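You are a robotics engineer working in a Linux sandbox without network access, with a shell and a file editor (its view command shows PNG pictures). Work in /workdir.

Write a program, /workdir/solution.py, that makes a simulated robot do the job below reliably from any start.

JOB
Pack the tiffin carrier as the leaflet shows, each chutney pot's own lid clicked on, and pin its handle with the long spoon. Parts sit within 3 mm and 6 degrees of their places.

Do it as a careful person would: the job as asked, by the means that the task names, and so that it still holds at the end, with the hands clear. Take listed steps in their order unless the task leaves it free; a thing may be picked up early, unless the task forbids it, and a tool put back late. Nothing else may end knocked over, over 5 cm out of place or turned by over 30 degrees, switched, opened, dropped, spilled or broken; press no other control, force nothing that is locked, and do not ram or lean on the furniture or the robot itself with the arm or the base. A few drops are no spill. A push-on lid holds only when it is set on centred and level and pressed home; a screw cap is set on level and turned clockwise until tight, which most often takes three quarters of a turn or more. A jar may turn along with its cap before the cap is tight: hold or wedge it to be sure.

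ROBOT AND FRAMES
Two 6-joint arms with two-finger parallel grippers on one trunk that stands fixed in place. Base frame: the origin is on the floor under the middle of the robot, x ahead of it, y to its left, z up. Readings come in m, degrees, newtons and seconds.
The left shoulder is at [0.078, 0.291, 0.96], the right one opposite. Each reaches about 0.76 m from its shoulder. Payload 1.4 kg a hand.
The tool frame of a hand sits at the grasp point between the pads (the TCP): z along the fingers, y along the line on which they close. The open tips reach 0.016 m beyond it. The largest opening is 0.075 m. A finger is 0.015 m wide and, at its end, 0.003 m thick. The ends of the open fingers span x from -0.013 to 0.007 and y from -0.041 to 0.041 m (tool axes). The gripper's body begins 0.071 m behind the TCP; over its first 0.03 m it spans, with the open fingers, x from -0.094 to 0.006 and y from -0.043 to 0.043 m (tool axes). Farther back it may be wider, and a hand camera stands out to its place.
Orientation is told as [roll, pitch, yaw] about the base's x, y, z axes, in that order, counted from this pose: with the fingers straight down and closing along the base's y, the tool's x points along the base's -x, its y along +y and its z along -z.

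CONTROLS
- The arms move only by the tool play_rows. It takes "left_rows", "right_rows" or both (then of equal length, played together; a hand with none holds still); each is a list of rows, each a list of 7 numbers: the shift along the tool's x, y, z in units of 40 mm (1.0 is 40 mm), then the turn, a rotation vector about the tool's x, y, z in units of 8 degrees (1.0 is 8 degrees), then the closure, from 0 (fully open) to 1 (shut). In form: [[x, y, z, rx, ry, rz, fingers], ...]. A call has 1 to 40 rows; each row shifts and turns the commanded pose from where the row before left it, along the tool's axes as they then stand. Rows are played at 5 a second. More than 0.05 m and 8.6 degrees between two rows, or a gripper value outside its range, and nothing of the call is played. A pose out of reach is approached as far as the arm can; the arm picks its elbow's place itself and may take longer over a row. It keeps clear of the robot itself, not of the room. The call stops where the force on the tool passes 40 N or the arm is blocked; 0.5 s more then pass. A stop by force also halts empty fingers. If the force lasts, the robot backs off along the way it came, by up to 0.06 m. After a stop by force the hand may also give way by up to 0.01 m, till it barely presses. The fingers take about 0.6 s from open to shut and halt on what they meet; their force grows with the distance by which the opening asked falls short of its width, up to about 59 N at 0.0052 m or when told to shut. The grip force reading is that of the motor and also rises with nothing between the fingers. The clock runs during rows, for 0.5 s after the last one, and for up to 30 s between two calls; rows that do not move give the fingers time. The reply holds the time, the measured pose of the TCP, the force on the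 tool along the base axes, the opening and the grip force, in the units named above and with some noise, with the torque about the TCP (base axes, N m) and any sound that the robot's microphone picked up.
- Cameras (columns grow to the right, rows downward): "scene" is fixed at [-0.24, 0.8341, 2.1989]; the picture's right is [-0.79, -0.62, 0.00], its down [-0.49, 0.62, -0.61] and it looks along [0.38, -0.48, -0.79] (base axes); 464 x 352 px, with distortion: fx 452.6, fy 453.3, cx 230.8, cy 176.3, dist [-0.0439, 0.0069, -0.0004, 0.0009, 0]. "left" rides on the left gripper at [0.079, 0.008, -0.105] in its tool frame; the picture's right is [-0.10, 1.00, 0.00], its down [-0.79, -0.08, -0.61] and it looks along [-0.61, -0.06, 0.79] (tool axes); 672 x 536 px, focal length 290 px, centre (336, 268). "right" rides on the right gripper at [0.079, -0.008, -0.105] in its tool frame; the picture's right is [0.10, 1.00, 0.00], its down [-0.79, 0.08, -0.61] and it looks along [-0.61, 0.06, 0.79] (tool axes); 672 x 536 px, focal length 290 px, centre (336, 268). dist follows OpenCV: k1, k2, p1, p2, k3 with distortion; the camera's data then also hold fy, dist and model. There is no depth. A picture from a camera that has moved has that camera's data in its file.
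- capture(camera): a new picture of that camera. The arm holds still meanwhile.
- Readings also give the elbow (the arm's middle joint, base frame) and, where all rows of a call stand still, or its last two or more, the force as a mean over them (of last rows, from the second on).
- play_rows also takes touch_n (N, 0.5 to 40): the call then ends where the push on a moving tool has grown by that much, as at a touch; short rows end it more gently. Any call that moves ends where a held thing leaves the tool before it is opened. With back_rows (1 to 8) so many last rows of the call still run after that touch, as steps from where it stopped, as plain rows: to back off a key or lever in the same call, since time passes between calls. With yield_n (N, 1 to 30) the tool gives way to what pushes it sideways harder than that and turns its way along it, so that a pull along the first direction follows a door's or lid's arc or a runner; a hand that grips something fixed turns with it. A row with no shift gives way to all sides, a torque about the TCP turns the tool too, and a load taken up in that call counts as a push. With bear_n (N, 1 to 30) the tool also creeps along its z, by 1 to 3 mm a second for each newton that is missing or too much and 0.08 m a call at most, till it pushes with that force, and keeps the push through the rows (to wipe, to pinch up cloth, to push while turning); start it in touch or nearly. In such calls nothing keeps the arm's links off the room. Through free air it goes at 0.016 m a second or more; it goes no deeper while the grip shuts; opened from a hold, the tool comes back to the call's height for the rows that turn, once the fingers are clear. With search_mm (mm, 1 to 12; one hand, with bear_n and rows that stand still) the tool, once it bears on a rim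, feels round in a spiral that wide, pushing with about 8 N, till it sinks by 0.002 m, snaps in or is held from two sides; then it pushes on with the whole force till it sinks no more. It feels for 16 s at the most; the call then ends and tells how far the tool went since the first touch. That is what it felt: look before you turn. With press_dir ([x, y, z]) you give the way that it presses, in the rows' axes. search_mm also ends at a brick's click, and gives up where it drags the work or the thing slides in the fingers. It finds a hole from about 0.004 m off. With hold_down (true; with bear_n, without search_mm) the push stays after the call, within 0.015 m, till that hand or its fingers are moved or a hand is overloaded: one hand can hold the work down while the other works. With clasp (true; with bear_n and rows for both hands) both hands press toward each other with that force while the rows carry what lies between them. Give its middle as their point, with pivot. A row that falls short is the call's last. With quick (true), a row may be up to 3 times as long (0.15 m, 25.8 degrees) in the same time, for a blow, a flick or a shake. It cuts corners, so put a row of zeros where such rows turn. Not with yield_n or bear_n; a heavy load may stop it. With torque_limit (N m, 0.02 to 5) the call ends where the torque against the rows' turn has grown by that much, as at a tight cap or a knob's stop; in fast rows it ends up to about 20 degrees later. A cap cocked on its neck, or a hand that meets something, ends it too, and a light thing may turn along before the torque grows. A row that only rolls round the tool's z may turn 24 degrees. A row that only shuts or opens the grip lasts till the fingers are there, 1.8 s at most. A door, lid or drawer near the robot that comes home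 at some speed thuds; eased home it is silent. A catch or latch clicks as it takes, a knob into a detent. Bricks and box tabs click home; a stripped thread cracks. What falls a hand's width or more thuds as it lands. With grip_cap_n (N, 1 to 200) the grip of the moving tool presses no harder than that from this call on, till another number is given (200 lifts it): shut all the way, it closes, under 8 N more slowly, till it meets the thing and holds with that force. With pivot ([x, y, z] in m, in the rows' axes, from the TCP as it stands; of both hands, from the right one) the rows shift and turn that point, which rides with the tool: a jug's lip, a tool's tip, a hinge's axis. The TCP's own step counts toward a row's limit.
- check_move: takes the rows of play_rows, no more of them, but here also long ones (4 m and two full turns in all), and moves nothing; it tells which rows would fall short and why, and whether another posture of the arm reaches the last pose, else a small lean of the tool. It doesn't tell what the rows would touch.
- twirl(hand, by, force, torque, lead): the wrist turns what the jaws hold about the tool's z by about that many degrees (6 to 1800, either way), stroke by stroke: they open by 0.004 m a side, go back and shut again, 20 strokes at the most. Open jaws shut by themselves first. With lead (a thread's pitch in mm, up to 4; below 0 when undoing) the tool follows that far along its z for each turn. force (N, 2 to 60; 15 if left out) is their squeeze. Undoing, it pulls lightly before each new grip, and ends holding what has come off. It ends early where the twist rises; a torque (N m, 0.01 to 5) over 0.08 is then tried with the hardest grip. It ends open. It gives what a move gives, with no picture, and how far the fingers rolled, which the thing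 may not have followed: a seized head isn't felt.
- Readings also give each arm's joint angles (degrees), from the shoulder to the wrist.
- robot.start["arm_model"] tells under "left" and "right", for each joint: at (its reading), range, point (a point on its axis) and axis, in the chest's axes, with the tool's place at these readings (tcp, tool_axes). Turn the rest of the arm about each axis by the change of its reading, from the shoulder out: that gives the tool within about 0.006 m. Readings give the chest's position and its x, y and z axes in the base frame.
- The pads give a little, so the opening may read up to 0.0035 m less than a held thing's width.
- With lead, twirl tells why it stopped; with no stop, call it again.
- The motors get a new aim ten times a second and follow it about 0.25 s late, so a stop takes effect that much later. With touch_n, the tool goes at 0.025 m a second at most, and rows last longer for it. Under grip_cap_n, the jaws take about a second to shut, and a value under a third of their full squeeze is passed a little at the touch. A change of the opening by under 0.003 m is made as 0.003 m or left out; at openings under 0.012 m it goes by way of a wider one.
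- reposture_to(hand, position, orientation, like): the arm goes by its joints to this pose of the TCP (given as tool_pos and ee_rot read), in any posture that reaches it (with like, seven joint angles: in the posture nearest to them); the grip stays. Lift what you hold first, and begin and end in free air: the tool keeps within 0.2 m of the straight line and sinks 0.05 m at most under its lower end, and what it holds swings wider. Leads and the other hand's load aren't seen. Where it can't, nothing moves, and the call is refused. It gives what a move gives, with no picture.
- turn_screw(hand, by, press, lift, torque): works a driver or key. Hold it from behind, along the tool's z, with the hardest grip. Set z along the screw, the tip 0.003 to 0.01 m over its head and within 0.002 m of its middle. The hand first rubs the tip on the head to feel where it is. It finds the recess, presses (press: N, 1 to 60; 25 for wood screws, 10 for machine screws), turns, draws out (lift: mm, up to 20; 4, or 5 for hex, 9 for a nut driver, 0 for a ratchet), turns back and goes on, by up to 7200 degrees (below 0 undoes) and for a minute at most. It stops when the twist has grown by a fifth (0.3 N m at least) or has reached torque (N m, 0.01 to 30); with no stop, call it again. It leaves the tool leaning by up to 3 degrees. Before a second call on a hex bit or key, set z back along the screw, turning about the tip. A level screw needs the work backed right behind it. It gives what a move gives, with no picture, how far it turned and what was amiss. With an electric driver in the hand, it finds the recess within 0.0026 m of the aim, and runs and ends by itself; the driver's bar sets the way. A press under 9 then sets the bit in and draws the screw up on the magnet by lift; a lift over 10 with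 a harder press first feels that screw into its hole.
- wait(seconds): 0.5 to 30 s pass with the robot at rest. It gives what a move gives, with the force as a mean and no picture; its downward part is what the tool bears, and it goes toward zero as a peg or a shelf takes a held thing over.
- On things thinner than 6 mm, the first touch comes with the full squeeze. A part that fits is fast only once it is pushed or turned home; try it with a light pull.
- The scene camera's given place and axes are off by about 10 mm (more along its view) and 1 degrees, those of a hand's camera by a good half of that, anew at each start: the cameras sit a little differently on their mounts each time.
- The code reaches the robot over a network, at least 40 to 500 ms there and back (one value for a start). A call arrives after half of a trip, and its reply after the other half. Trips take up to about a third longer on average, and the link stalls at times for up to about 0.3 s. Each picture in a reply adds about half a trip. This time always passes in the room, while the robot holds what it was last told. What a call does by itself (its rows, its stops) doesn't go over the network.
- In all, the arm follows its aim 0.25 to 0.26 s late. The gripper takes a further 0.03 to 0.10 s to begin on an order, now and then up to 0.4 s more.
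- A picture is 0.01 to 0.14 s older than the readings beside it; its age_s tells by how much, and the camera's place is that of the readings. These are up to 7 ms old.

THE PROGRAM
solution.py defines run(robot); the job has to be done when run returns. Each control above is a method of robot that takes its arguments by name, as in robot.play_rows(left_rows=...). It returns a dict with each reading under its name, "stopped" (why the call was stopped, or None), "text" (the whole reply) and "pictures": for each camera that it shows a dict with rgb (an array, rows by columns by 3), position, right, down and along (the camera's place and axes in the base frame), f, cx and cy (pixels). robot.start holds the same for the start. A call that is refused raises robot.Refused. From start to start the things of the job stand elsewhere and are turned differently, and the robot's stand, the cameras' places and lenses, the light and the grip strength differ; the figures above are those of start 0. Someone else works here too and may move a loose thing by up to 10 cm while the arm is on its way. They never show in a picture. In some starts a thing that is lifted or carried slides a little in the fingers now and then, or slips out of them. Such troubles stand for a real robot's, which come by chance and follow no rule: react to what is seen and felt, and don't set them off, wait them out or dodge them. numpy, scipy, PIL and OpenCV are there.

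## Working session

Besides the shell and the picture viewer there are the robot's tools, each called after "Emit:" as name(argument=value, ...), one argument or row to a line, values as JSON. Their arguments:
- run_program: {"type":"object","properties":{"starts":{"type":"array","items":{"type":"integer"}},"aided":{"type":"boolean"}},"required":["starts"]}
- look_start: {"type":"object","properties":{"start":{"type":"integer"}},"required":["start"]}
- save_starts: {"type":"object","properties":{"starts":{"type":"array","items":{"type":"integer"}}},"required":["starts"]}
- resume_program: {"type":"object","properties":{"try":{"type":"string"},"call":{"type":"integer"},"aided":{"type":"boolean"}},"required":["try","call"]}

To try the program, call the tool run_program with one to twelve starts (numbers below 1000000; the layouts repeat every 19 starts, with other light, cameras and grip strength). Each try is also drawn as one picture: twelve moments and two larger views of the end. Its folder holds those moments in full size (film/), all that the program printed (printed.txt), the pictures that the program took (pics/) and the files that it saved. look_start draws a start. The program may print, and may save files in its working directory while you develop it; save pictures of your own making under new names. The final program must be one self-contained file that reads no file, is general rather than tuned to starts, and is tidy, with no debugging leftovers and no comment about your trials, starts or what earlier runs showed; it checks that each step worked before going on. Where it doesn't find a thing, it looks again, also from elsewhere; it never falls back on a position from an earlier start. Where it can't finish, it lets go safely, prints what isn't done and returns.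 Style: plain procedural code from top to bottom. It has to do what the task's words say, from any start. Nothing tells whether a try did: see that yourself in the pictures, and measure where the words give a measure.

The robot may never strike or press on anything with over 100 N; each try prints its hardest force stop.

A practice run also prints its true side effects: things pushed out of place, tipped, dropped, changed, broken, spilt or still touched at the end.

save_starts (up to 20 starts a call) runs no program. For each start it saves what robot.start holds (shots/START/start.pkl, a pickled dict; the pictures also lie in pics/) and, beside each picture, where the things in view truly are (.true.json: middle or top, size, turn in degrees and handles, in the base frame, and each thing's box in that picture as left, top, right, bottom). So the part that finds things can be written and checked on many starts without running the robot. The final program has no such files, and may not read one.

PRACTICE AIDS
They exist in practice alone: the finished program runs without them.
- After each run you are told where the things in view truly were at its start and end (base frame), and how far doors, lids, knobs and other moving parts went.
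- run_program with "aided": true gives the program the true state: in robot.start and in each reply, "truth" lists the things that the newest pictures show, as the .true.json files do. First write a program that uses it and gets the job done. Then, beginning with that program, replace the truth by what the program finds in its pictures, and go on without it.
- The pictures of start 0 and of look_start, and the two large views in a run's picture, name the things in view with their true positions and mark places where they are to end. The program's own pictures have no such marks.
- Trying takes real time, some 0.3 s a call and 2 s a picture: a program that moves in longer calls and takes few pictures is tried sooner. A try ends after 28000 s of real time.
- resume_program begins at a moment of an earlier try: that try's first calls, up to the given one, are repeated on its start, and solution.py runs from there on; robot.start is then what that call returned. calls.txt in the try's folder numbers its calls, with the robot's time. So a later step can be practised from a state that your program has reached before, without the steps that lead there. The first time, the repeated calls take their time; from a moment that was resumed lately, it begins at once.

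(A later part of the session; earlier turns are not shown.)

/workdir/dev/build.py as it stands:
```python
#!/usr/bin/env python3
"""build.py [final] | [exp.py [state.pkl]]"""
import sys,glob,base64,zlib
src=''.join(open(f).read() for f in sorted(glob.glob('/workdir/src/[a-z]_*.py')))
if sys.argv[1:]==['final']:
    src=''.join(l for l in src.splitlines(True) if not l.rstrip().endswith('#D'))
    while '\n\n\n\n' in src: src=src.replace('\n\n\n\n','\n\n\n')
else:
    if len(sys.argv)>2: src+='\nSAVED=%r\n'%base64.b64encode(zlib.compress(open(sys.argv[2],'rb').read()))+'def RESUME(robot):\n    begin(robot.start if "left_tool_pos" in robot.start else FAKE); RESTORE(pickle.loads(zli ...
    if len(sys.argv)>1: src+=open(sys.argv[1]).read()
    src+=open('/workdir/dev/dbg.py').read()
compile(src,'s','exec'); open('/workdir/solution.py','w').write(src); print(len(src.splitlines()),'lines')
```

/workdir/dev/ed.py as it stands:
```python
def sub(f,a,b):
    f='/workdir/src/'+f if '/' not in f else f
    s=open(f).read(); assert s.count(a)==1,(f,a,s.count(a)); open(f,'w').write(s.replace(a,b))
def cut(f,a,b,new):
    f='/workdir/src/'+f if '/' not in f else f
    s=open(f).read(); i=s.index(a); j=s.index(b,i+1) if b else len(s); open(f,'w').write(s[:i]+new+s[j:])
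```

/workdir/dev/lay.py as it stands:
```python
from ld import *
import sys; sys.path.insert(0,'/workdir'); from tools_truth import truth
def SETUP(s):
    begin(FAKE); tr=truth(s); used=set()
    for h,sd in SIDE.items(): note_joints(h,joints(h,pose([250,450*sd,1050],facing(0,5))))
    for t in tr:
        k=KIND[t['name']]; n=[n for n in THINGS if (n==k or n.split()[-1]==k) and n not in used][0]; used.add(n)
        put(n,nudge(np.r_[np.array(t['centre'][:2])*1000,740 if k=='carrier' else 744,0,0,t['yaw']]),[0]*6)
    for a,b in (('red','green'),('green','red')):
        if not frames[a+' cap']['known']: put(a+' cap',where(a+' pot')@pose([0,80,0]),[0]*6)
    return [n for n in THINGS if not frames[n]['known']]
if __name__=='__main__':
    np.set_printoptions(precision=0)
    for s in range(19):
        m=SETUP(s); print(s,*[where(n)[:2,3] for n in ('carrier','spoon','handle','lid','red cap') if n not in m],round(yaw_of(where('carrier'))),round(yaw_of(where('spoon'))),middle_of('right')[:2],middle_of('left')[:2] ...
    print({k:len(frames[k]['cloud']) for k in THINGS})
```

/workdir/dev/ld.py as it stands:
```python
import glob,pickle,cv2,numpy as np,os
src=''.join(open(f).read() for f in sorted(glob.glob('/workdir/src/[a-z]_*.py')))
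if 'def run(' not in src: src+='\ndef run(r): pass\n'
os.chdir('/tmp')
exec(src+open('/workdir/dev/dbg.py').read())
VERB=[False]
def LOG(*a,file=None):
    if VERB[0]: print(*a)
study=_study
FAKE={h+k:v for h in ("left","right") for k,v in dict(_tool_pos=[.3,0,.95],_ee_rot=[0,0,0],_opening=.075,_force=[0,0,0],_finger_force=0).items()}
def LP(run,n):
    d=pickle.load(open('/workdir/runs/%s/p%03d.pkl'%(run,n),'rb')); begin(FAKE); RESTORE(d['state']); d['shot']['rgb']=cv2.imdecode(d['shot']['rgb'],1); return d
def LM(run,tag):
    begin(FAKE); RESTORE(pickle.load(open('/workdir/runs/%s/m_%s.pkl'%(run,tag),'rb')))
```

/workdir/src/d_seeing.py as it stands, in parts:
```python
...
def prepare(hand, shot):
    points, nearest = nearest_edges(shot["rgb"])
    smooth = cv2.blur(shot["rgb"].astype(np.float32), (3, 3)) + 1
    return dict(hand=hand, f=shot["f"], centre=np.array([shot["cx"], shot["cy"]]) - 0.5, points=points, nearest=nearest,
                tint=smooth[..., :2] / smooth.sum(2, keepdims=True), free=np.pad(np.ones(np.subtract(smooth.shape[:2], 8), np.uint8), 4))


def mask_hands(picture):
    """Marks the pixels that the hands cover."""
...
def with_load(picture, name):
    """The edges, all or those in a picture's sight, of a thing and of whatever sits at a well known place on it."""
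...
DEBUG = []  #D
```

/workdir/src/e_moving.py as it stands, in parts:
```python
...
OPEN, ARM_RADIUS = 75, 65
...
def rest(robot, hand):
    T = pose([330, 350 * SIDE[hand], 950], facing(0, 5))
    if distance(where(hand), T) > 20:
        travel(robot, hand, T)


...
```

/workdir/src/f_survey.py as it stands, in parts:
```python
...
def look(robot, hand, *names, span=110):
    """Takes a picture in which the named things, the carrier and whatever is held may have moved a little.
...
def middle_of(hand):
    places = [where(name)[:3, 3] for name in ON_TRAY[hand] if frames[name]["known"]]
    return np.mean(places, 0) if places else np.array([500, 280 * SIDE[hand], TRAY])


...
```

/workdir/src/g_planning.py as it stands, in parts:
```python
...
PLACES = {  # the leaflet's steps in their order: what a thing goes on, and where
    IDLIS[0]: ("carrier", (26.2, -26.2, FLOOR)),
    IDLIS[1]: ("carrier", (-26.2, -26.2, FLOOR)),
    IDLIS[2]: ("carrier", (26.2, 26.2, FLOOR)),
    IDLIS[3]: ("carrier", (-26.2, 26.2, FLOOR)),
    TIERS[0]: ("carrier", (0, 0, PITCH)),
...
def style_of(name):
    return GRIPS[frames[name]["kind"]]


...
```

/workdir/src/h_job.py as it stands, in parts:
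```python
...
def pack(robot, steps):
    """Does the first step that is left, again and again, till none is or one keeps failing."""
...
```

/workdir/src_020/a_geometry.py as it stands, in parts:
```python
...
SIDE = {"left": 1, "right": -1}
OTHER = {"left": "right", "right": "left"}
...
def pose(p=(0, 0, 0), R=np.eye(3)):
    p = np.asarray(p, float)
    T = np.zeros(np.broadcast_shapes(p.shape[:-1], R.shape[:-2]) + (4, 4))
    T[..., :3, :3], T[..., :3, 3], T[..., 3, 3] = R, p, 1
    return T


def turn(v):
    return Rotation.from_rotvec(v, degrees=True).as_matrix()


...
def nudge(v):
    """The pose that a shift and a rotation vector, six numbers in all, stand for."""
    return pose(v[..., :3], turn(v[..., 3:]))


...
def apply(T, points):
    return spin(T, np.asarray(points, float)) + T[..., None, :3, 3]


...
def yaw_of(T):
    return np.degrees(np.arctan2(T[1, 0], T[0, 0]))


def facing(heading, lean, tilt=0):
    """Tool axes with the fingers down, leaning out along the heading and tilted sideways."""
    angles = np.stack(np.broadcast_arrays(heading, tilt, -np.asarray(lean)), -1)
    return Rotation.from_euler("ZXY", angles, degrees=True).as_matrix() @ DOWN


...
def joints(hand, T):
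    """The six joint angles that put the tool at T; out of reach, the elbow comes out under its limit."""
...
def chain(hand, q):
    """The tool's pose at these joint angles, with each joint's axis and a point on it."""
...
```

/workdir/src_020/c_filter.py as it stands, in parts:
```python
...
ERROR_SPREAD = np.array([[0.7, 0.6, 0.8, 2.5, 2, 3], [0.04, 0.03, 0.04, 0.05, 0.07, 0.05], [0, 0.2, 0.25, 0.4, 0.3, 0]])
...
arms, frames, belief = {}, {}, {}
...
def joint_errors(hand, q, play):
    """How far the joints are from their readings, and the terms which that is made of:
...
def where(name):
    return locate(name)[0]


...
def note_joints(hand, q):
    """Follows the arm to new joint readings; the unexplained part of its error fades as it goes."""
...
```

```bash
cd /workdir/dev; cat > dry.py <<'E'
from lay import *
import ld,time
# dry.py layouts : whole job with perfect sensing, checks the planning
def segs(h,q):
    T,ax,p=chain(h,q)
    return dict(upper=(p[1],p[2]),fore=(p[2],p[3]),link=(p[3],p[4]),j4=(p[4],p[4]+SIDE[h]*70*ax[4]),motor=(p[5],apply(T,[[-44,0,-75]])[0]),cam=tuple(apply(T,[[0,0,-117],[88,0,-117]])),fing=tuple(apply(T,[[-44,0,-60],[0,0,16]])))
S=np.linspace(0,1,12)[:,None]
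def sd(a,b): return norm((a[0]+S*(a[1]-a[0]))[:,None]-(b[0]+S*(b[1]-b[0])),axis=-1).min()
R={}
def dr(r,h,p,free=True,push=0):
    o=segs(OTHER[h],arms[OTHER[h]]['q']); R['rows']+=len(p)
    for q in p[::-4]:
        if norm((chain(h,q)[0]-where(OTHER[h]))[:3,3])<330:
            m=segs(h,q)
            for a in m:
                for b in o:
                    if {a,b}&{'upper','fore','link'} and (d:=sd(m[a],o[b]))<R['d'][0]: R['d']=(round(d),h,a,b,R['step'])
    note_joints(h,p[-1]-joint_errors(h,p[-1],arms[h]['play'])[0]); arms[h]['q']=p[-1]-joint_errors(h,p[-1],arms[h]['play'])[0]
    return dict(heard='snap')
def gr(r,h,op,force=200): arms[h]['opening']=op if op else style_of(R['step'])['width']
def lg(*a,**k):
    if a[0]=='STEP': R['step']=a[1]
    if a[0]=='travel' and a[6]>R['k'][0]: R['k']=(a[6],R['step'])
    if a[0]=='release' and 'idli' in a[1]: R['tilt'].append(int(round(np.degrees(np.arccos(turn(a[2])[2,2])))))
    if V: print(*a)
vp=ld.viewpoint
def vp2(h,*a):
    T=vp(h,*a)
    if R['step']=='spoon': R['v'].append((inv(where('carrier')@pose(160*Z))@T@pose([79,0,-105]))[:3,3].round().astype(int).tolist())
    return T
ld.drive=dr; ld.grip=gr; ld.look=lambda *a,**k: True; ld.LOG=lg; ld.MARK=ld.CHECK=lambda *a: None; ld.viewpoint=vp2
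class Rb: Refused=KeyError
V='v' in sys.argv
for s in [int(a) for a in sys.argv[1:] if a!='v']:
    SETUP(s%19); t=time.time(); R.update(d=(999,),k=(0,),v=[],rows=0,tilt=[])
    g=np.random.default_rng(s)
    for h in SIDE: belief['mean'][arms[h]['errors']][:6]=g.normal(size=6)*ERROR_SPREAD[0]*.8; belief['mean'][arms[h]['base']]=g.normal(size=3)*10; note_joints(h,joints(h,pose([330,350*SIDE[h],950],facing(0,5))))
    gap=(middle_of('right')+middle_of('left'))[1]/2+15; C=nudge(np.r_[middle_of('right')[0]-88,np.clip(0,gap-25,gap+25),740,0,0,-80])
    left=pack(Rb,{"carrier": (None, C), **{name: (base, pose(offset)) for name, (base, offset) in PLACES.items()}})
    for h in SIDE: rest(Rb,h)
    print(s,left,R['d'],R['k'],R['v'],R['tilt'],R['rows'],'%.0fs'%(time.time()-t),flush=True)
E
(OMP_NUM_THREADS=1 python3 dry.py 0 1 2 3 4 5 6 7 8 > /tmp/d1 2>&1 &  OMP_NUM_THREADS=1 python3 dry.py 9 10 11 12 13 14 15 16 17 18 > /tmp/d2 2>&1; wait); cat /tmp/d1 /tmp/d2 | cut -c1-220
```

```text
0 [] (106, 'left', 'j4', 'fore', 'second tier') (174, 'first idli') [[-5, -61, 184], [-34, -189, 37], [-34, -189, 37]] [5, 5, 5, 5] 3442 38s
1 [] (146, 'left', 'link', 'fing', 'first tier') (136, 'first idli') [[-5, -61, 184], [-80, -163, 37], [-80, -163, 37]] [5, 6, 5, 5] 3425 33s
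2 [] (145, 'left', 'link', 'fing', 'first tier') (117, 'lid') [[-5, -61, 184], [-80, -163, 37], [-80, -163, 37]] [5, 5, 5, 5] 3483 38s
3 [] (146, 'right', 'fore', 'j4', 'spoon') (263, 'first tier') [[-5, -61, 184], [-34, -189, 37], [-80, -163, 37]] [5, 5, 5, 5] 3405 54s
4 [] (112, 'right', 'link', 'fing', 'spoon') (132, 'second tier') [[-5, -61, 184], [-34, -189, 37], [-79, -189, 71]] [5, 5, 5, 5] 3455 44s
5 [] (152, 'right', 'fore', 'j4', 'spoon') (142, 'first idli') [[-5, -61, 184], [-34, -189, 37], [-34, -189, 37]] [5, 5, 5, 5] 3537 42s
6 [] (130, 'left', 'j4', 'fore', 'spoon') (136, 'first tier') [[-5, -61, 184], [-80, -163, 37], [-79, -189, 71]] [5, 5, 5, 5] 3383 36s
7 [] (143, 'left', 'link', 'fing', 'lid') (210, 'second idli') [[-5, -61, 184], [-80, -163, 37], [-80, -163, 37]] [5, 5, 5, 5] 3342 49s
8 [] (111, 'left', 'j4', 'fore', 'first vada') (89, 'first tier') [[-5, -61, 184], [-80, -163, 37], [-79, -189, 71]] [5, 5, 5, 5] 3485 38s
9 [] (139, 'left', 'fing', 'link', 'spoon') (265, 'first tier') [[-5, -61, 184], [-80, -163, 37], [-79, -189, 71]] [5, 5, 5, 5] 3393 36s
10 [] (142, 'left', 'link', 'fing', 'second tier') (146, 'second tier') [[-5, -61, 184], [-34, -189, 37], [-34, -189, 37]] [10, 0, 5, 5] 3380 32s
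11 [] (140, 'left', 'j4', 'fore', 'spoon') (206, 'first idli') [[-5, -61, 184], [-80, -163, 37], [-79, -189, 71]] [5, 5, 5, 5] 3458 47s
12 [] (149, 'right', 'link', 'fing', 'spoon') (145, 'first tier') [[-5, -61, 184], [-80, -163, 37], [-79, -189, 71]] [5, 5, 5, 5] 3429 42s
13 [] (123, 'left', 'j4', 'fore', 'spoon') (152, 'second idli') [[-5, -61, 184], [-34, -189, 37], [-34, -189, 37]] [10, 0, 5, 5] 3420 48s
14 [] (115, 'left', 'j4', 'fore', 'spoon') (90, 'lid') [[-26, -38, 178], [-63, -166, 61], [-79, -189, 71]] [5, 5, 5, 5] 3422 37s
15 [] (138, 'left', 'j4', 'fore', 'first tier') (520, 'first tier') [[-26, -38, 178], [-80, -163, 37], [-80, -163, 37]] [5, 5, 5, 5] 3282 58s
16 [] (144, 'left', 'fing', 'fore', 'spoon') (136, 'first tier') [[-26, -38, 178], [-80, -163, 37], [-98, -186, 44]] [6, 6, 5, 5] 3486 44s
17 [] (158, 'left', 'link', 'fing', 'first tier') (137, 'first tier') [[-26, -38, 178], [-80, -163, 37], [-80, -163, 37]] [5, 5, 5, 5] 3375 40s
18 [] (156, 'left', 'j4', 'fore', 'spoon') (222, 'first tier') [[-5, -61, 184], [-80, -163, 37], [-80, -163, 37]] [10, 0, 5, 5] 3468 48s
```

```bash
cd /workdir/dev; cat >> ed.py <<'E'
def S(f,a,b):
    import glob; sub(glob.glob('/workdir/src/%s_*.py'%f)[0],a,b)
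E
python3 - <<'E'
from ed import *
S('e','OPEN, ARM_RADIUS = 75, 65','OPEN, ARM_ROOM = 75, 78')
S('e','middle + ARM_RADIUS','middle + ARM_ROOM'); S('e','- ARM_RADIUS','- ARM_ROOM')
S('e','points) > 35','points) > 28')
E
cat > t26.py <<'E'
from ld import *
import sys,ld,time
# t26.py run name n,n : replay look() on saved pictures
VERB[0]=True
class Rb:
    def capture(s,camera): return dict(pictures={camera:d['shot']})
for n in sys.argv[3].split(','):
    d=LP(sys.argv[1],int(n)); name=sys.argv[2]; a=where(name); DEBUG.clear(); t=time.time()
    pic=prepare(d['hand'],d['shot']); mask_hands(pic); k=len(with_load(pic,name))
    r=look(Rb(),d['hand'],name); print(n,r,'edges',k,[x for x in DEBUG],(where(name)-a)[:3,3],'C',where('carrier')[:2,3],round(yaw_of(where('carrier'))),'%.1fs'%(time.time()-t))
E
python3 t26.py 020_start34 spoon 187,189,190,191,193;  python3 t26.py 020_start34 carrier 199,200,203; python3 t26.py 020_start34 handle 170,172,174,176
```

```text
187 True edges 40 [('spoon', 0.88, 0.2, 6)] [-0.02  0.03 -0.01] C [355.78 -79.64] -80 0.3s
189 True edges 3 [('handle', 0.81, 1.3, 6), ('lid', 0.75, 1.3, 4)] [ 0.25 -0.72  0.14] C [355.7  -79.34] -80 0.5s
190 True edges 92 [('handle', 0.73, 0.4, 1), ('lid', 0.66, 0.5, 2), ('second tier', 0.59, 0.8, 3), ('spoon', 0.73, 1.0, 4)] [ 0.03 -0.08 -0.68] C [355.63 -79.28] -80 0.6s
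191 True edges 3 [('handle', 0.82, 0.8, 4), ('lid', 0.78, 1.0, 4)] [ 0.18 -0.13 -0.  ] C [355.58 -79.2 ] -80 0.5s
193 True edges 3 [('handle', 0.81, 0.9, 4), ('lid', 0.76, 1.0, 4)] [-0.37 -0.14  0.02] C [355.62 -79.17] -80 0.5s
199 True edges 95 [('handle', 0.01, 1.4, 3), ('lid', 0.07, 0.4, 4), ('spoon', 0.84, 1.4, 7)] [-0.01  0.03  0.  ] C [355.73 -79.4 ] -80 0.7s
  MOVED carrier 0.23 5
200 True edges 374 [('carrier', 0.62, 3.4, 80), ('handle', 0.76, 1.0, 2), ('lid', 0.64, 1.2, 2), ('second tier', 0.72, 0.8, 3), ('spoon', 0.65, 0.6, 5)] [ 26.48 -31.67   1.48] C [ 382.2  -111.07] -64 0.9s
  LOST carrier still [355.72 -79.39 740.61] 0.67
203 False edges 375 [] [-0.  0.  0.] C [355.72 -79.39] -80 4.2s
170 True edges 176 [('carrier', 0.79, 0.7, 1), ('lid', 0.71, 0.4, 2), ('second tier', 0.73, 0.2, 2), ('first tier', 0.75, 0.6, 2), ('handle', 0.6, 0.5, 1)] [ 0.05 -0.04  0.09] C [355.93 -79.71] -80 0.7s
172 True edges 168 [('carrier', 0.79, 0.7, 1), ('lid', 0.7, 0.6, 2), ('second tier', 0.72, 0.3, 2), ('first tier', 0.76, 0.5, 2), ('handle', 0.67, 0.9, 1)] [ 0.02 -0.23  0.14] C [355.96 -79.79] -80 0.6s
174 True edges 164 [('carrier', 0.81, 0.8, 1), ('lid', 0.68, 0.3, 2), ('second tier', 0.72, 0.5, 2), ('first tier', 0.78, 0.6, 2), ('handle', 0.61, 0.6, 1)] [ 0.   -0.11 -0.03] C [355.99 -79.84] -80 0.7s
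176 True edges 216 [('carrier', 0.8, 0.8, 1), ('lid', 0.66, 0.7, 2), ('second tier', 0.73, 0.2, 2), ('first tier', 0.75, 0.4, 2), ('handle', 0.69, 1.1, 2)] [-0.06 -0.26  0.59] C [355.96 -79.79] -80 0.7s
```

```bash
cd /workdir/dev; (OMP_NUM_THREADS=1 python3 dry.py 19 23 27 32 33 > /tmp/d1 2>&1 &  OMP_NUM_THREADS=1 python3 dry.py 0 4 8 14 34 > /tmp/d2 2>&1; wait); cat /tmp/d1 /tmp/d2 | cut -c1-220; python3 build.py; df -h /workdir | tail -1
```

```text
19 [] (142, 'left', 'link', 'fing', 'first tier') (174, 'first idli') [[-5, -61, 184], [-80, -163, 37], [-80, -163, 37]] [5, 5, 5, 5] 3513 62s
23 [] (131, 'left', 'link', 'fing', 'first tier') (129, 'first idli') [[-5, -61, 184], [-80, -163, 37], [-80, -163, 37]] [5, 6, 5, 5] 3411 46s
27 [] (140, 'left', 'j4', 'fore', 'spoon') (220, 'first tier') [[-5, -61, 184], [-34, -189, 37], [-34, -189, 37]] [10, 0, 5, 5] 3388 58s
32 [] (135, 'right', 'fore', 'j4', 'spoon') (258, 'first tier') [[-5, -61, 184], [-34, -189, 37], [-80, -163, 37]] [5, 5, 5, 5] 3386 46s
33 [] (119, 'left', 'fing', 'link', 'spoon') (204, 'first tier') [[-26, -38, 178], [-80, -163, 37], [-80, -163, 37]] [5, 5, 5, 5] 3464 38s
0 [] (130, 'right', 'fore', 'j4', 'spoon') (287, 'second tier') [[-5, -61, 184], [-34, -189, 37], [-34, -189, 37]] [5, 5, 5, 5] 3435 53s
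4 [] (110, 'right', 'link', 'fing', 'spoon') (123, 'first tier') [[-5, -61, 184], [-34, -189, 37], [-80, -163, 37]] [5, 5, 5, 5] 3508 46s
8 [] (137, 'left', 'link', 'fing', 'first tier') (120, 'first tier') [[-5, -61, 184], [-34, -189, 37], [-80, -163, 37]] [5, 5, 5, 5] 3458 48s
14 [] (122, 'left', 'link', 'fing', 'first tier') (135, 'lid') [[-26, -38, 178], [-80, -163, 37], [-80, -163, 37]] [5, 5, 5, 5] 3304 41s
34 [] (152, 'left', 'link', 'fing', 'first tier') (126, 'first tier') [[-26, -38, 178], [-80, -163, 37], [-80, -163, 37]] [5, 5, 5, 5] 3318 43s
1436 lines
/dev/vda        252G  7.6G   74G  10% /
```

Emit:
run_program(
  starts=[39,40,41,42,43,45,48,49,50,51,53,55],
  aided=true,
)

```text
start 39: the program ran to its end; ended at 1152 s after 553 calls; force stops 0; side effects: none; picture: runs/021_start39/film.png
truly, at the start (base frame, m): tiffin carrier middle [0.532, -0.016, 0.826], turned -95.0 degrees; idli middle [0.452, -0.166, 0.753], turned -90.0 degrees; idli middle [0.452, -0.242, 0.753], turned -90.0 degrees; idli middle [0.452, -0.318, 0.753], turned -90.0 degrees; idli middle [0.452, -0.394, 0.753], turned -90.0 degrees; steel tier middle [0.421, 0.347, 0.767], turned -90.0 degrees; steel tier middle [0.587, 0.346, 0.767], turned -90.0 degrees; mint chutney pot middle [0.545, 0.228, 0.757], turned -90.0 degrees; tomato chutney pot middle [0.544, 0.152, 0.757], turned -90.0 degrees; vada middle [0.538, -0.185, 0.754], turned -90.0 degrees; vada middle [0.538, -0.28, 0.754], turned -90.0 degrees; vada middle [0.538, -0.375, 0.754], turned -90.0 degrees; tiffin lid middle [0.42, 0.191, 0.757], turned -90.0 degrees; carrying handle middle [0.63, -0.28, 0.777], turned -90.0 degrees; long tiffin spoon middle [0.385, -0.279, 0.754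], turned -90.0 degrees; green pot lid middle [0.625, 0.228, 0.749], turned -90.0 degrees
truly, at the end (base frame, m): tiffin carrier middle [0.404, 0.001, 0.826], turned -79.0 degrees; steel tier middle [0.404, 0.002, 0.804], turned -150.0 degrees; steel tier middle [0.404, 0.002, 0.845], turned -126.0 degrees; vada middle [0.538, -0.185, 0.754], turned -90.0 degrees; vada middle [0.393, -0.029, 0.836], turned -100.0 degrees; vada middle [0.475, -0.111, 0.76], turned 18.0 degrees; tiffin lid middle [0.42, 0.191, 0.757], turned -90.0 degrees; carrying handle middle [0.63, -0.28, 0.777], turned -90.0 degrees; long tiffin spoon middle [0.385, -0.279, 0.754], turned -90.0 degrees; brown tray middle [0.505, 0.268, 0.747], turned -90.0 degrees; purple tray middle [0.52, -0.28, 0.747], turned -90.0 degrees; dishcloth middle [0.556, -0.596, 0.759], its own corners [[0.515, -0.574, 0.741], [0.511, -0.653, 0.747], [0.653, -0.644, 0.742], [0.7, -0.521, 0.741]], 27% lying open
Mishap: stopped in row 27 (right hand): the held thing left the tool; the commanded pose is now the measured one
Mishap: something is in the right hand's way
Mishap: stopped in row 7 (right hand): the held thing left the tool; the commanded pose is now the measured one
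Mishap: the second vada cannot be found
Mishap: the second vada cannot be found
Not in place: second vada, third vada, lid, handle, spoon
real 1292 cpu 145 pics 176

start 40: the program ran to its end; ended at 1517 s after 807 calls; force stops 0; side effects: none; picture: runs/021_start40/film.png
truly, at the start (base frame, m): tiffin carrier middle [0.544, 0.004, 0.826], turned -93.0 degrees; idli middle [0.453, -0.169, 0.753], turned -91.0 degrees; idli middle [0.452, -0.245, 0.753], turned -91.0 degrees; idli middle [0.451, -0.321, 0.753], turned -91.0 degrees; idli middle [0.449, -0.397, 0.753], turned -91.0 degrees; steel tier middle [0.423, 0.376, 0.767], turned -93.0 degrees; steel tier middle [0.589, 0.368, 0.767], turned -93.0 degrees; mint chutney pot middle [0.542, 0.252, 0.757], turned -93.0 degrees; tomato chutney pot middle [0.538, 0.176, 0.757], turned -93.0 degrees; vada middle [0.539, -0.189, 0.754], turned -91.0 degrees; vada middle [0.537, -0.284, 0.754], turned -91.0 degrees; vada middle [0.536, -0.379, 0.754], turned -91.0 degrees; tiffin lid middle [0.416, 0.22, 0.757], turned -93.0 degrees; carrying handle middle [0.629, -0.286, 0.777], turned -91.0 degrees; long tiffin spoon middle [0.384, -0.28, 0.754], turned -91.0 degrees; green pot lid middle [0.622, 0.249, 0.749], turned -93.0 degrees
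truly, at the end (base frame, m): tiffin carrier middle [0.394, 0.002, 0.826], turned -82.0 degrees; steel tier middle [0.393, 0.003, 0.804], turned 139.0 degrees; steel tier middle [0.394, 0.002, 0.845], turned -120.0 degrees; tiffin lid middle [0.394, 0.001, 0.876], turned -124.0 degrees; carrying handle middle [0.394, 0.0, 0.905], turned -82.0 degrees; long tiffin spoon middle [0.398, -0.017, 0.897], turned -83.0 degrees; brown tray middle [0.504, 0.294, 0.747], turned -93.0 degrees; purple tray middle [0.519, -0.284, 0.747], turned -91.0 degrees; dishcloth middle [0.556, -0.597, 0.759], its own corners [[0.514, -0.574, 0.741], [0.511, -0.653, 0.747], [0.653, -0.644, 0.742], [0.7, -0.522, 0.741]], 27% lying open
Mishap: stopped in row 11 (right hand): the held thing left the tool; the commanded pose is now the measured one
Mishap: something is in the right hand's way
Mishap: something is in the right hand's way
The carrier is packed and pinned.
real 1682 cpu 190 pics 240

start 41: the program ran to its end; ended at 1386 s after 632 calls; force stops 0; side effects: none; picture: runs/021_start41/film.png
truly, at the start (base frame, m): tiffin carrier middle [0.524, 0.052, 0.826], turned -84.0 degrees; idli middle [0.447, -0.106, 0.753], turned -87.0 degrees; idli middle [0.45, -0.182, 0.753], turned -87.0 degrees; idli middle [0.453, -0.258, 0.753], turned -87.0 degrees; idli middle [0.457, -0.334, 0.753], turned -87.0 degrees; steel tier middle [0.438, 0.419, 0.767], turned -91.0 degrees; steel tier middle [0.604, 0.417, 0.767], turned -91.0 degrees; mint chutney pot middle [0.561, 0.3, 0.757], turned -91.0 degrees; tomato chutney pot middle [0.56, 0.224, 0.757], turned -91.0 degrees; vada middle [0.533, -0.121, 0.754], turned -87.0 degrees; vada middle [0.538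, -0.216, 0.754], turned -87.0 degrees; vada middle [0.542, -0.311, 0.754], turned -87.0 degrees; tiffin lid middle [0.437, 0.263, 0.757], turned -91.0 degrees; carrying handle middle [0.629, -0.212, 0.777], turned -87.0 degrees; long tiffin spoon middle [0.385, -0.222, 0.754], turned -87.0 degrees; green pot lid middle [0.641, 0.299, 0.749], turned -91.0 degrees
truly, at the end (base frame, m): tiffin carrier middle [0.397, 0.035, 0.826], turned -79.0 degrees; steel tier middle [0.398, 0.034, 0.804], turned 144.0 degrees; steel tier middle [0.398, 0.035, 0.845], turned -100.0 degrees; tiffin lid middle [0.397, 0.035, 0.876], turned -123.0 degrees; carrying handle middle [0.397, 0.036, 0.905], turned -80.0 degrees; long tiffin spoon middle [0.401, 0.017, 0.897], turned -79.0 degrees; brown tray middle [0.521, 0.34, 0.747], turned -91.0 degrees; purple tray middle [0.52, -0.217, 0.747], turned -87.0 degrees; dishcloth middle [0.556, -0.546, 0.759], its own corners [[0.515, -0.524, 0.741], [0.511, -0.603, 0.747], [0.653, -0.594, 0.742], [0.7, -0.471, 0.741]], 27% lying open
The carrier is packed and pinned.
real 1639 cpu 154 pics 207

start 42: the program ran to its end; ended at 1340 s after 604 calls; force stops 0; side effects: none; picture: runs/021_start42/film.png
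truly, at the start (base frame, m): tiffin carrier middle [0.531, 0.003, 0.826], turned -90.0 degrees; idli middle [0.441, -0.157, 0.753], turned -86.0 degrees; idli middle [0.447, -0.233, 0.753], turned -86.0 degrees; idli middle [0.452, -0.309, 0.753], turned -86.0 degrees; idli middle [0.457, -0.385, 0.753], turned -86.0 degrees; steel tier middle [0.418, 0.341, 0.767], turned -88.0 degrees; steel tier middle [0.584, 0.348, 0.767], turned -88.0 degrees; mint chutney pot middle [0.547, 0.228, 0.757], turned -88.0 degrees; tomato chutney pot middle [0.55, 0.152, 0.757], turned -88.0 degrees; vada middle [0.528, -0.17, 0.754], turned -86.0 degrees; vada middle [0.535, -0.265, 0.754], turned -86.0 degrees; vada middle [0.542, -0.359, 0.754], turned -86.0 degrees; tiffin lid middle [0.424, 0.185, 0.757], turned -88.0 degrees; carrying handle middle [0.627, -0.258, 0.777], turned -86.0 degrees; long tiffin spoon middle [0.382, -0.274, 0.754], turned -86.0 degrees; green pot lid middle [0.627, 0.232, 0.749], turned -88.0 degrees
truly, at the end (base frame, m): tiffin carrier middle [0.402, -0.001, 0.826], turned -80.0 degrees; steel tier middle [0.402, 0.0, 0.845], turned -132.0 degrees; steel tier middle [0.403, -0.001, 0.804], turned -129.0 degrees; tiffin lid middle [0.402, -0.001, 0.876], turned -112.0 degrees; carrying handle middle [0.402, 0.0, 0.905], turned -80.0 degrees; long tiffin spoon middle [0.404, -0.019, 0.897], turned -80.0 degrees; brown tray middle [0.505, 0.267, 0.747], turned -88.0 degrees; purple tray middle [0.517, -0.266, 0.747], turned -86.0 degrees; dishcloth middle [0.556, -0.596, 0.759], its own corners [[0.515, -0.574, 0.741], [0.511, -0.653, 0.747], [0.653, -0.644, 0.742], [0.7, -0.521, 0.741]], 27% lying open
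The carrier is packed and pinned.
real 1505 cpu 141 pics 200

start 43: the program ran to its end; ended at 1409 s after 712 calls; force stops 0; side effects: none; picture: runs/021_start43/film.png
truly, at the start (base frame, m): tiffin carrier middle [0.563, 0.006, 0.826], turned -85.0 degrees; idli middle [0.452, -0.166, 0.753], turned -90.0 degrees; idli middle [0.452, -0.242, 0.753], turned -90.0 degrees; idli middle [0.452, -0.318, 0.753], turned -90.0 degrees; idli middle [0.452, -0.394, 0.753], turned -90.0 degrees; steel tier middle [0.434, 0.37, 0.767], turned -92.0 degrees; steel tier middle [0.6, 0.365, 0.767], turned -92.0 degrees; mint chutney pot middle [0.554, 0.248, 0.757], turned -92.0 degrees; tomato chutney pot middle [0.552, 0.172, 0.757], turned -92.0 degrees; vada middle [0.538, -0.185, 0.754], turned -90.0 degrees; vada middle [0.538, -0.28, 0.754], turned -90.0 degrees; vada middle [0.538, -0.375, 0.754], turned -90.0 degrees; tiffin lid middle [0.429, 0.214, 0.757], turned -92.0 degrees; carrying handle middle [0.63, -0.28, 0.777], turned -90.0 degrees; long tiffin spoon middle [0.385, -0.279, 0.754], turned -90.0 degrees; green pot lid middle [0.634, 0.246, 0.749], turned -92.0 degrees
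truly, at the end (base frame, m): tiffin carrier middle [0.398, -0.005, 0.826], turned -79.0 degrees; steel tier middle [0.398, -0.004, 0.804], turned 144.0 degrees; steel tier middle [0.398, -0.005, 0.845], turned -101.0 degrees; tiffin lid middle [0.399, -0.005, 0.876], turned -124.0 degrees; carrying handle middle [0.398, -0.005, 0.905], turned -79.0 degrees; long tiffin spoon middle [0.403, -0.024, 0.897], turned -80.0 degrees; purple tray middle [0.52, -0.28, 0.747], turned -90.0 degrees; brown tray middle [0.515, 0.29, 0.747], turned -92.0 degrees; dishcloth middle [0.556, -0.596, 0.759], its own corners [[0.515, -0.574, 0.741], [0.511, -0.653, 0.747], [0.653, -0.644, 0.742], [0.7, -0.521, 0.741]], 27% lying open
Mishap: something was moved during the work on the first vada
Mishap: stopped in row 1 (right hand): the held thing left the tool; the commanded pose is now the measured one
Mishap: stopped in row 28 (right hand): the held thing left the tool; the commanded pose is now the measured one
The carrier is packed and pinned.
real 1595 cpu 171 pics 222

start 45: the program ran to its end; ended at 1346 s after 690 calls; force stops 0; side effects: none; picture: runs/021_start45/film.png
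truly, at the start (base frame, m): tiffin carrier middle [0.538, 0.052, 0.826], turned -94.0 degrees; idli middle [0.443, -0.109, 0.753], turned -86.0 degrees; idli middle [0.448, -0.184, 0.753], turned -86.0 degrees; idli middle [0.453, -0.26, 0.753], turned -86.0 degrees; idli middle [0.458, -0.336, 0.753], turned -86.0 degrees; steel tier middle [0.426, 0.418, 0.767], turned -93.0 degrees; steel tier middle [0.592, 0.409, 0.767], turned -93.0 degrees; mint chutney pot middle [0.544, 0.293, 0.757], turned -93.0 degrees; tomato chutney pot middle [0.539, 0.217, 0.757], turned -93.0 degrees; vada middle [0.53, -0.122, 0.754], turned -86.0 degrees; vada middle [0.536, -0.217, 0.754], turned -86.0 degrees; vada middle [0.542, -0.312, 0.754], turned -86.0 degrees; tiffin lid middle [0.418, 0.262, 0.757], turned -93.0 degrees; carrying handle middle [0.628, -0.211, 0.777], turned -86.0 degrees; long tiffin spoon middle [0.384, -0.225, 0.754], turned -86.0 degrees; green pot lid middle [0.623, 0.289, 0.749], turned -93.0 degrees
truly, at the end (base frame, m): tiffin carrier middle [0.405, 0.031, 0.826], turned -80.0 degrees; steel tier middle [0.406, 0.032, 0.804], turned 143.0 degrees; steel tier middle [0.405, 0.031, 0.845], turned -113.0 degrees; tiffin lid middle [0.405, 0.031, 0.876], turned -124.0 degrees; carrying handle middle [0.405, 0.032, 0.905], turned -80.0 degrees; long tiffin spoon middle [0.409, 0.014, 0.897], turned -80.0 degrees; brown tray middle [0.506, 0.335, 0.747], turned -93.0 degrees; purple tray middle [0.518, -0.218, 0.747], turned -86.0 degrees; dishcloth middle [0.556, -0.546, 0.759], its own corners [[0.515, -0.524, 0.741], [0.511, -0.603, 0.747], [0.653, -0.594, 0.742], [0.7, -0.471, 0.741]], 27% lying open
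The carrier is packed and pinned.
real 1499 cpu 164 pics 221

start 48: the program ran to its end; ended at 1384 s after 690 calls; force stops 0; side effects: none; picture: runs/021_start48/film.png
truly, at the start (base frame, m): tiffin carrier middle [0.566, 0.073, 0.826], turned -90.0 degrees; idli middle [0.452, -0.116, 0.753], turned -90.0 degrees; idli middle [0.452, -0.192, 0.753], turned -90.0 degrees; idli middle [0.452, -0.268, 0.753], turned -90.0 degrees; idli middle [0.452, -0.344, 0.753], turned -90.0 degrees; steel tier middle [0.431, 0.417, 0.767], turned -93.0 degrees; steel tier middle [0.597, 0.409, 0.767], turned -93.0 degrees; mint chutney pot middle [0.549, 0.294, 0.757], turned -93.0 degrees; tomato chutney pot middle [0.546, 0.218, 0.757], turned -93.0 degrees; vada middle [0.538, -0.135, 0.754], turned -90.0 degrees; vada middle [0.538, -0.23, 0.754], turned -90.0 degrees; vada middle [0.538, -0.325, 0.754], turned -90.0 degrees; tiffin lid middle [0.424, 0.261, 0.757], turned -93.0 degrees; carrying handle middle [0.63, -0.23, 0.777], turned -90.0 degrees; long tiffin spoon middle [0.385, -0.229, 0.754], turned -90.0 degrees; green pot lid middle [0.629, 0.29, 0.749], turned -93.0 degrees
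truly, at the end (base frame, m): tiffin carrier middle [0.394, 0.021, 0.826], turned -81.0 degrees; steel tier middle [0.394, 0.022, 0.804], turned 141.0 degrees; steel tier middle [0.395, 0.021, 0.845], turned -110.0 degrees; tiffin lid middle [0.394, 0.021, 0.876], turned -130.0 degrees; carrying handle middle [0.394, 0.022, 0.905], turned -81.0 degrees; long tiffin spoon middle [0.397, 0.002, 0.897], turned -81.0 degrees; brown tray middle [0.511, 0.335, 0.747], turned -93.0 degrees; purple tray middle [0.52, -0.23, 0.747], turned -90.0 degrees; dishcloth middle [0.556, -0.547, 0.759], its own corners [[0.514, -0.524, 0.741], [0.511, -0.603, 0.747], [0.653, -0.594, 0.742], [0.7, -0.472, 0.741]], 27% lying open
Mishap: something is in the right hand's way
Mishap: something is in the right hand's way
Mishap: something was moved during the work on the first vada
The carrier is packed and pinned.
real 1534 cpu 165 pics 221

start 49: the program ran to its end; ended at 1465 s after 602 calls; force stops 0; side effects: none; picture: runs/021_start49/film.png
truly, at the start (base frame, m): tiffin carrier middle [0.54, -0.027, 0.826], turned -87.0 degrees; idli middle [0.452, -0.166, 0.753], turned -90.0 degrees; idli middle [0.452, -0.242, 0.753], turned -90.0 degrees; idli middle [0.452, -0.318, 0.753], turned -90.0 degrees; idli middle [0.452, -0.394, 0.753], turned -90.0 degrees; steel tier middle [0.428, 0.381, 0.767], turned -92.0 degrees; steel tier middle [0.594, 0.374, 0.767], turned -92.0 degrees; mint chutney pot middle [0.547, 0.258, 0.757], turned -92.0 degrees; tomato chutney pot middle [0.543, 0.182, 0.757], turned -92.0 degrees; vada middle [0.538, -0.185, 0.754], turned -90.0 degrees; vada middle [0.538, -0.28, 0.754], turned -90.0 degrees; vada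 middle [0.538, -0.375, 0.754], turned -90.0 degrees; tiffin lid middle [0.421, 0.225, 0.757], turned -92.0 degrees; carrying handle middle [0.63, -0.28, 0.777], turned -90.0 degrees; long tiffin spoon middle [0.385, -0.279, 0.754], turned -90.0 degrees; green pot lid middle [0.627, 0.254, 0.749], turned -92.0 degrees
truly, at the end (base frame, m): tiffin carrier middle [0.406, 0.002, 0.826], turned -81.0 degrees; steel tier middle [0.405, 0.003, 0.804], turned 143.0 degrees; steel tier middle [0.406, 0.003, 0.845], turned -121.0 degrees; tiffin lid middle [0.407, 0.003, 0.876], turned -120.0 degrees; carrying handle middle [0.406, 0.002, 0.905], turned -81.0 degrees; long tiffin spoon middle [0.41, -0.017, 0.897], turned -80.0 degrees; brown tray middle [0.509, 0.299, 0.747], turned -92.0 degrees; purple tray middle [0.52, -0.28, 0.747], turned -90.0 degrees; dishcloth middle [0.556, -0.597, 0.759], its own corners [[0.514, -0.574, 0.741], [0.511, -0.653, 0.747], [0.653, -0.644, 0.742], [0.7, -0.522, 0.741]], 27% lying open
The carrier is packed and pinned.
real 1614 cpu 156 pics 200

start 50: the program ran to its end; ended at 1476 s after 690 calls; force stops 0; side effects: none; picture: runs/021_start50/film.png
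truly, at the start (base frame, m): tiffin carrier middle [0.565, 0.03, 0.826], turned -99.0 degrees; idli middle [0.452, -0.116, 0.753], turned -90.0 degrees; idli middle [0.452, -0.192, 0.753], turned -90.0 degrees; idli middle [0.452, -0.268, 0.753], turned -90.0 degrees; idli middle [0.452, -0.344, 0.753], turned -90.0 degrees; steel tier middle [0.444, 0.442, 0.767], turned -90.0 degrees; steel tier middle [0.61, 0.443, 0.767], turned -90.0 degrees; mint chutney pot middle [0.568, 0.325, 0.757], turned -90.0 degrees; tomato chutney pot middle [0.568, 0.249, 0.757], turned -90.0 degrees; vada middle [0.538, -0.135, 0.754], turned -90.0 degrees; vada middle [0.538, -0.23, 0.754], turned -90.0 degrees; vada middle [0.538, -0.325, 0.754], turned -90.0 degrees; tiffin lid middle [0.444, 0.286, 0.757], turned -90.0 degrees; carrying handle middle [0.63, -0.23, 0.777], turned -90.0 degrees; long tiffin spoon middle [0.385, -0.229, 0.754], turned -90.0 degrees; green pot lid middle [0.648, 0.325, 0.749], turned -90.0 degrees
truly, at the end (base frame, m): tiffin carrier middle [0.408, 0.043, 0.826], turned -81.0 degrees; steel tier middle [0.408, 0.044, 0.804], turned 142.0 degrees; steel tier middle [0.408, 0.043, 0.845], turned -114.0 degrees; tiffin lid middle [0.408, 0.043, 0.876], turned -126.0 degrees; carrying handle middle [0.408, 0.043, 0.905], turned -81.0 degrees; long tiffin spoon middle [0.411, 0.022, 0.897], turned -81.0 degrees; brown tray middle [0.528, 0.365, 0.747], turned -90.0 degrees; purple tray middle [0.52, -0.23, 0.747], turned -90.0 degrees; dishcloth middle [0.556, -0.547, 0.759], its own corners [[0.514, -0.524, 0.741], [0.511, -0.603, 0.747], [0.653, -0.594, 0.742], [0.7, -0.472, 0.741]], 27% lying open
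The carrier is packed and pinned.
real 1625 cpu 159 pics 212

start 51: the program ran to its end; ended at 1374 s after 690 calls; force stops 0; side effects: none; picture: runs/021_start51/film.png
truly, at the start (base frame, m): tiffin carrier middle [0.566, 0.041, 0.826], turned -90.0 degrees; idli middle [0.448, -0.119, 0.753], turned -88.0 degrees; idli middle [0.45, -0.195, 0.753], turned -88.0 degrees; idli middle [0.452, -0.271, 0.753], turned -88.0 degrees; idli middle [0.455, -0.347, 0.753], turned -88.0 degrees; steel tier middle [0.436, 0.428, 0.767], turned -90.0 degrees; steel tier middle [0.602, 0.428, 0.767], turned -90.0 degrees; mint chutney pot middle [0.56, 0.31, 0.757], turned -90.0 degrees; tomato chutney pot middle [0.56, 0.234, 0.757], turned -90.0 degrees; vada middle [0.534, -0.135, 0.754], turned -88.0 degrees; vada middle [0.537, -0.23, 0.754], turned -88.0 degrees; vada middle [0.54, -0.325, 0.754], turned -88.0 degrees; tiffin lid middle [0.436, 0.272, 0.757], turned -90.0 degrees; carrying handle middle [0.629, -0.228, 0.777], turned -88.0 degrees; long tiffin spoon middle [0.384, -0.234, 0.754], turned -88.0 degrees; green pot lid middle [0.64, 0.31, 0.749], turned -90.0 degrees
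truly, at the end (base frame, m): tiffin carrier middle [0.415, 0.039, 0.826], turned -78.0 degrees; steel tier middle [0.415, 0.039, 0.804], turned 141.0 degrees; steel tier middle [0.415, 0.039, 0.845], turned -107.0 degrees; tiffin lid middle [0.415, 0.039, 0.876], turned -130.0 degrees; carrying handle middle [0.415, 0.039, 0.905], turned -78.0 degrees; long tiffin spoon middle [0.418, 0.019, 0.897], turned -79.0 degrees; brown tray middle [0.52, 0.35, 0.747], turned -90.0 degrees; purple tray middle [0.519, -0.231, 0.747], turned -88.0 degrees; dishcloth middle [0.556, -0.546, 0.759], its own corners [[0.515, -0.524, 0.741], [0.511, -0.603, 0.747], [0.653, -0.594, 0.742], [0.7, -0.471, 0.741]], 27% lying open
The carrier is packed and pinned.
real 1501 cpu 156 pics 214

start 53: the program ran to its end; ended at 1493 s after 684 calls; force stops 0; side effects: none; picture: runs/021_start53/film.png
truly, at the start (base frame, m): tiffin carrier middle [0.518, -0.099, 0.826], turned -86.0 degrees; idli middle [0.401, -0.246, 0.753], turned -91.0 degrees; idli middle [0.401, -0.322, 0.753], turned -91.0 degrees; idli middle [0.4, -0.398, 0.753], turned -91.0 degrees; idli middle [0.399, -0.474, 0.753], turned -91.0 degrees; steel tier middle [0.385, 0.253, 0.767], turned -93.0 degrees; steel tier middle [0.551, 0.245, 0.767], turned -93.0 degrees; mint chutney pot middle [0.503, 0.129, 0.757], turned -93.0 degrees; tomato chutney pot middle [0.5, 0.053, 0.757], turned -93.0 degrees; vada middle [0.487, -0.266, 0.754], turned -91.0 degrees; vada middle [0.486, -0.361, 0.754], turned -91.0 degrees; vada middle [0.485, -0.456, 0.754], turned -91.0 degrees; tiffin lid middle [0.378, 0.097, 0.757], turned -93.0 degrees; carrying handle middle [0.578, -0.362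, 0.777], turned -91.0 degrees; long tiffin spoon middle [0.333, -0.358, 0.754], turned -91.0 degrees; green pot lid middle [0.583, 0.125, 0.749], turned -93.0 degrees
truly, at the end (base frame, m): tiffin carrier middle [0.353, -0.07, 0.826], turned -78.0 degrees; steel tier middle [0.353, -0.069, 0.804], turned -147.0 degrees; steel tier middle [0.354, -0.07, 0.845], turned -151.0 degrees; tiffin lid middle [0.354, -0.07, 0.876], turned -114.0 degrees; carrying handle middle [0.353, -0.07, 0.905], turned -78.0 degrees; long tiffin spoon middle [0.355, -0.088, 0.897], turned -78.0 degrees; purple tray middle [0.468, -0.361, 0.747], turned -91.0 degrees; brown tray middle [0.465, 0.171, 0.747], turned -93.0 degrees; dishcloth middle [0.506, -0.697, 0.759], its own corners [[0.464, -0.674, 0.741], [0.461, -0.753, 0.747], [0.603, -0.744, 0.742], [0.65, -0.622, 0.741]], 27% lying open
The carrier is packed and pinned.
real 1603 cpu 156 pics 215

start 55: the program ran to its end; ended at 1425 s after 655 calls; force stops 0; side effects: none; picture: runs/021_start55/film.png
truly, at the start (base frame, m): tiffin carrier middle [0.523, -0.041, 0.826], turned -81.0 degrees; idli middle [0.457, -0.216, 0.753], turned -90.0 degrees; idli middle [0.457, -0.292, 0.753], turned -90.0 degrees; idli middle [0.457, -0.368, 0.753], turned -90.0 degrees; idli middle [0.457, -0.444, 0.753], turned -90.0 degrees; steel tier middle [0.434, 0.321, 0.767], turned -94.0 degrees; steel tier middle [0.599, 0.31, 0.767], turned -94.0 degrees; mint chutney pot middle [0.55, 0.195, 0.757], turned -94.0 degrees; tomato chutney pot middle [0.545, 0.119, 0.757], turned -94.0 degrees; vada middle [0.543, -0.235, 0.754], turned -90.0 degrees; vada middle [0.543, -0.33, 0.754], turned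 -90.0 degrees; vada middle [0.543, -0.425, 0.754], turned -90.0 degrees; tiffin lid middle [0.424, 0.165, 0.757], turned -94.0 degrees; carrying handle middle [0.635, -0.33, 0.777], turned -90.0 degrees; long tiffin spoon middle [0.39, -0.329, 0.754], turned -90.0 degrees; green pot lid middle [0.63, 0.19, 0.749], turned -94.0 degrees
truly, at the end (base frame, m): tiffin carrier middle [0.431, -0.013, 0.826], turned -81.0 degrees; steel tier middle [0.43, -0.013, 0.804], turned -147.0 degrees; steel tier middle [0.431, -0.014, 0.845], turned -111.0 degrees; tiffin lid middle [0.431, -0.014, 0.876], turned -115.0 degrees; carrying handle middle [0.431, -0.013, 0.905], turned -80.0 degrees; long tiffin spoon middle [0.434, -0.031, 0.897], turned -80.0 degrees; purple tray middle [0.525, -0.33, 0.747], turned -90.0 degrees; brown tray middle [0.512, 0.238, 0.747], turned -94.0 degrees; dishcloth middle [0.556, -0.646, 0.759], its own corners [[0.515, -0.624, 0.741], [0.511, -0.703, 0.747], [0.653, -0.694, 0.742], [0.7, -0.571, 0.741]], 27% lying open
Mishap: something is in the right hand's way
The carrier is packed and pinned.
real 1632 cpu 167 pics 215
```

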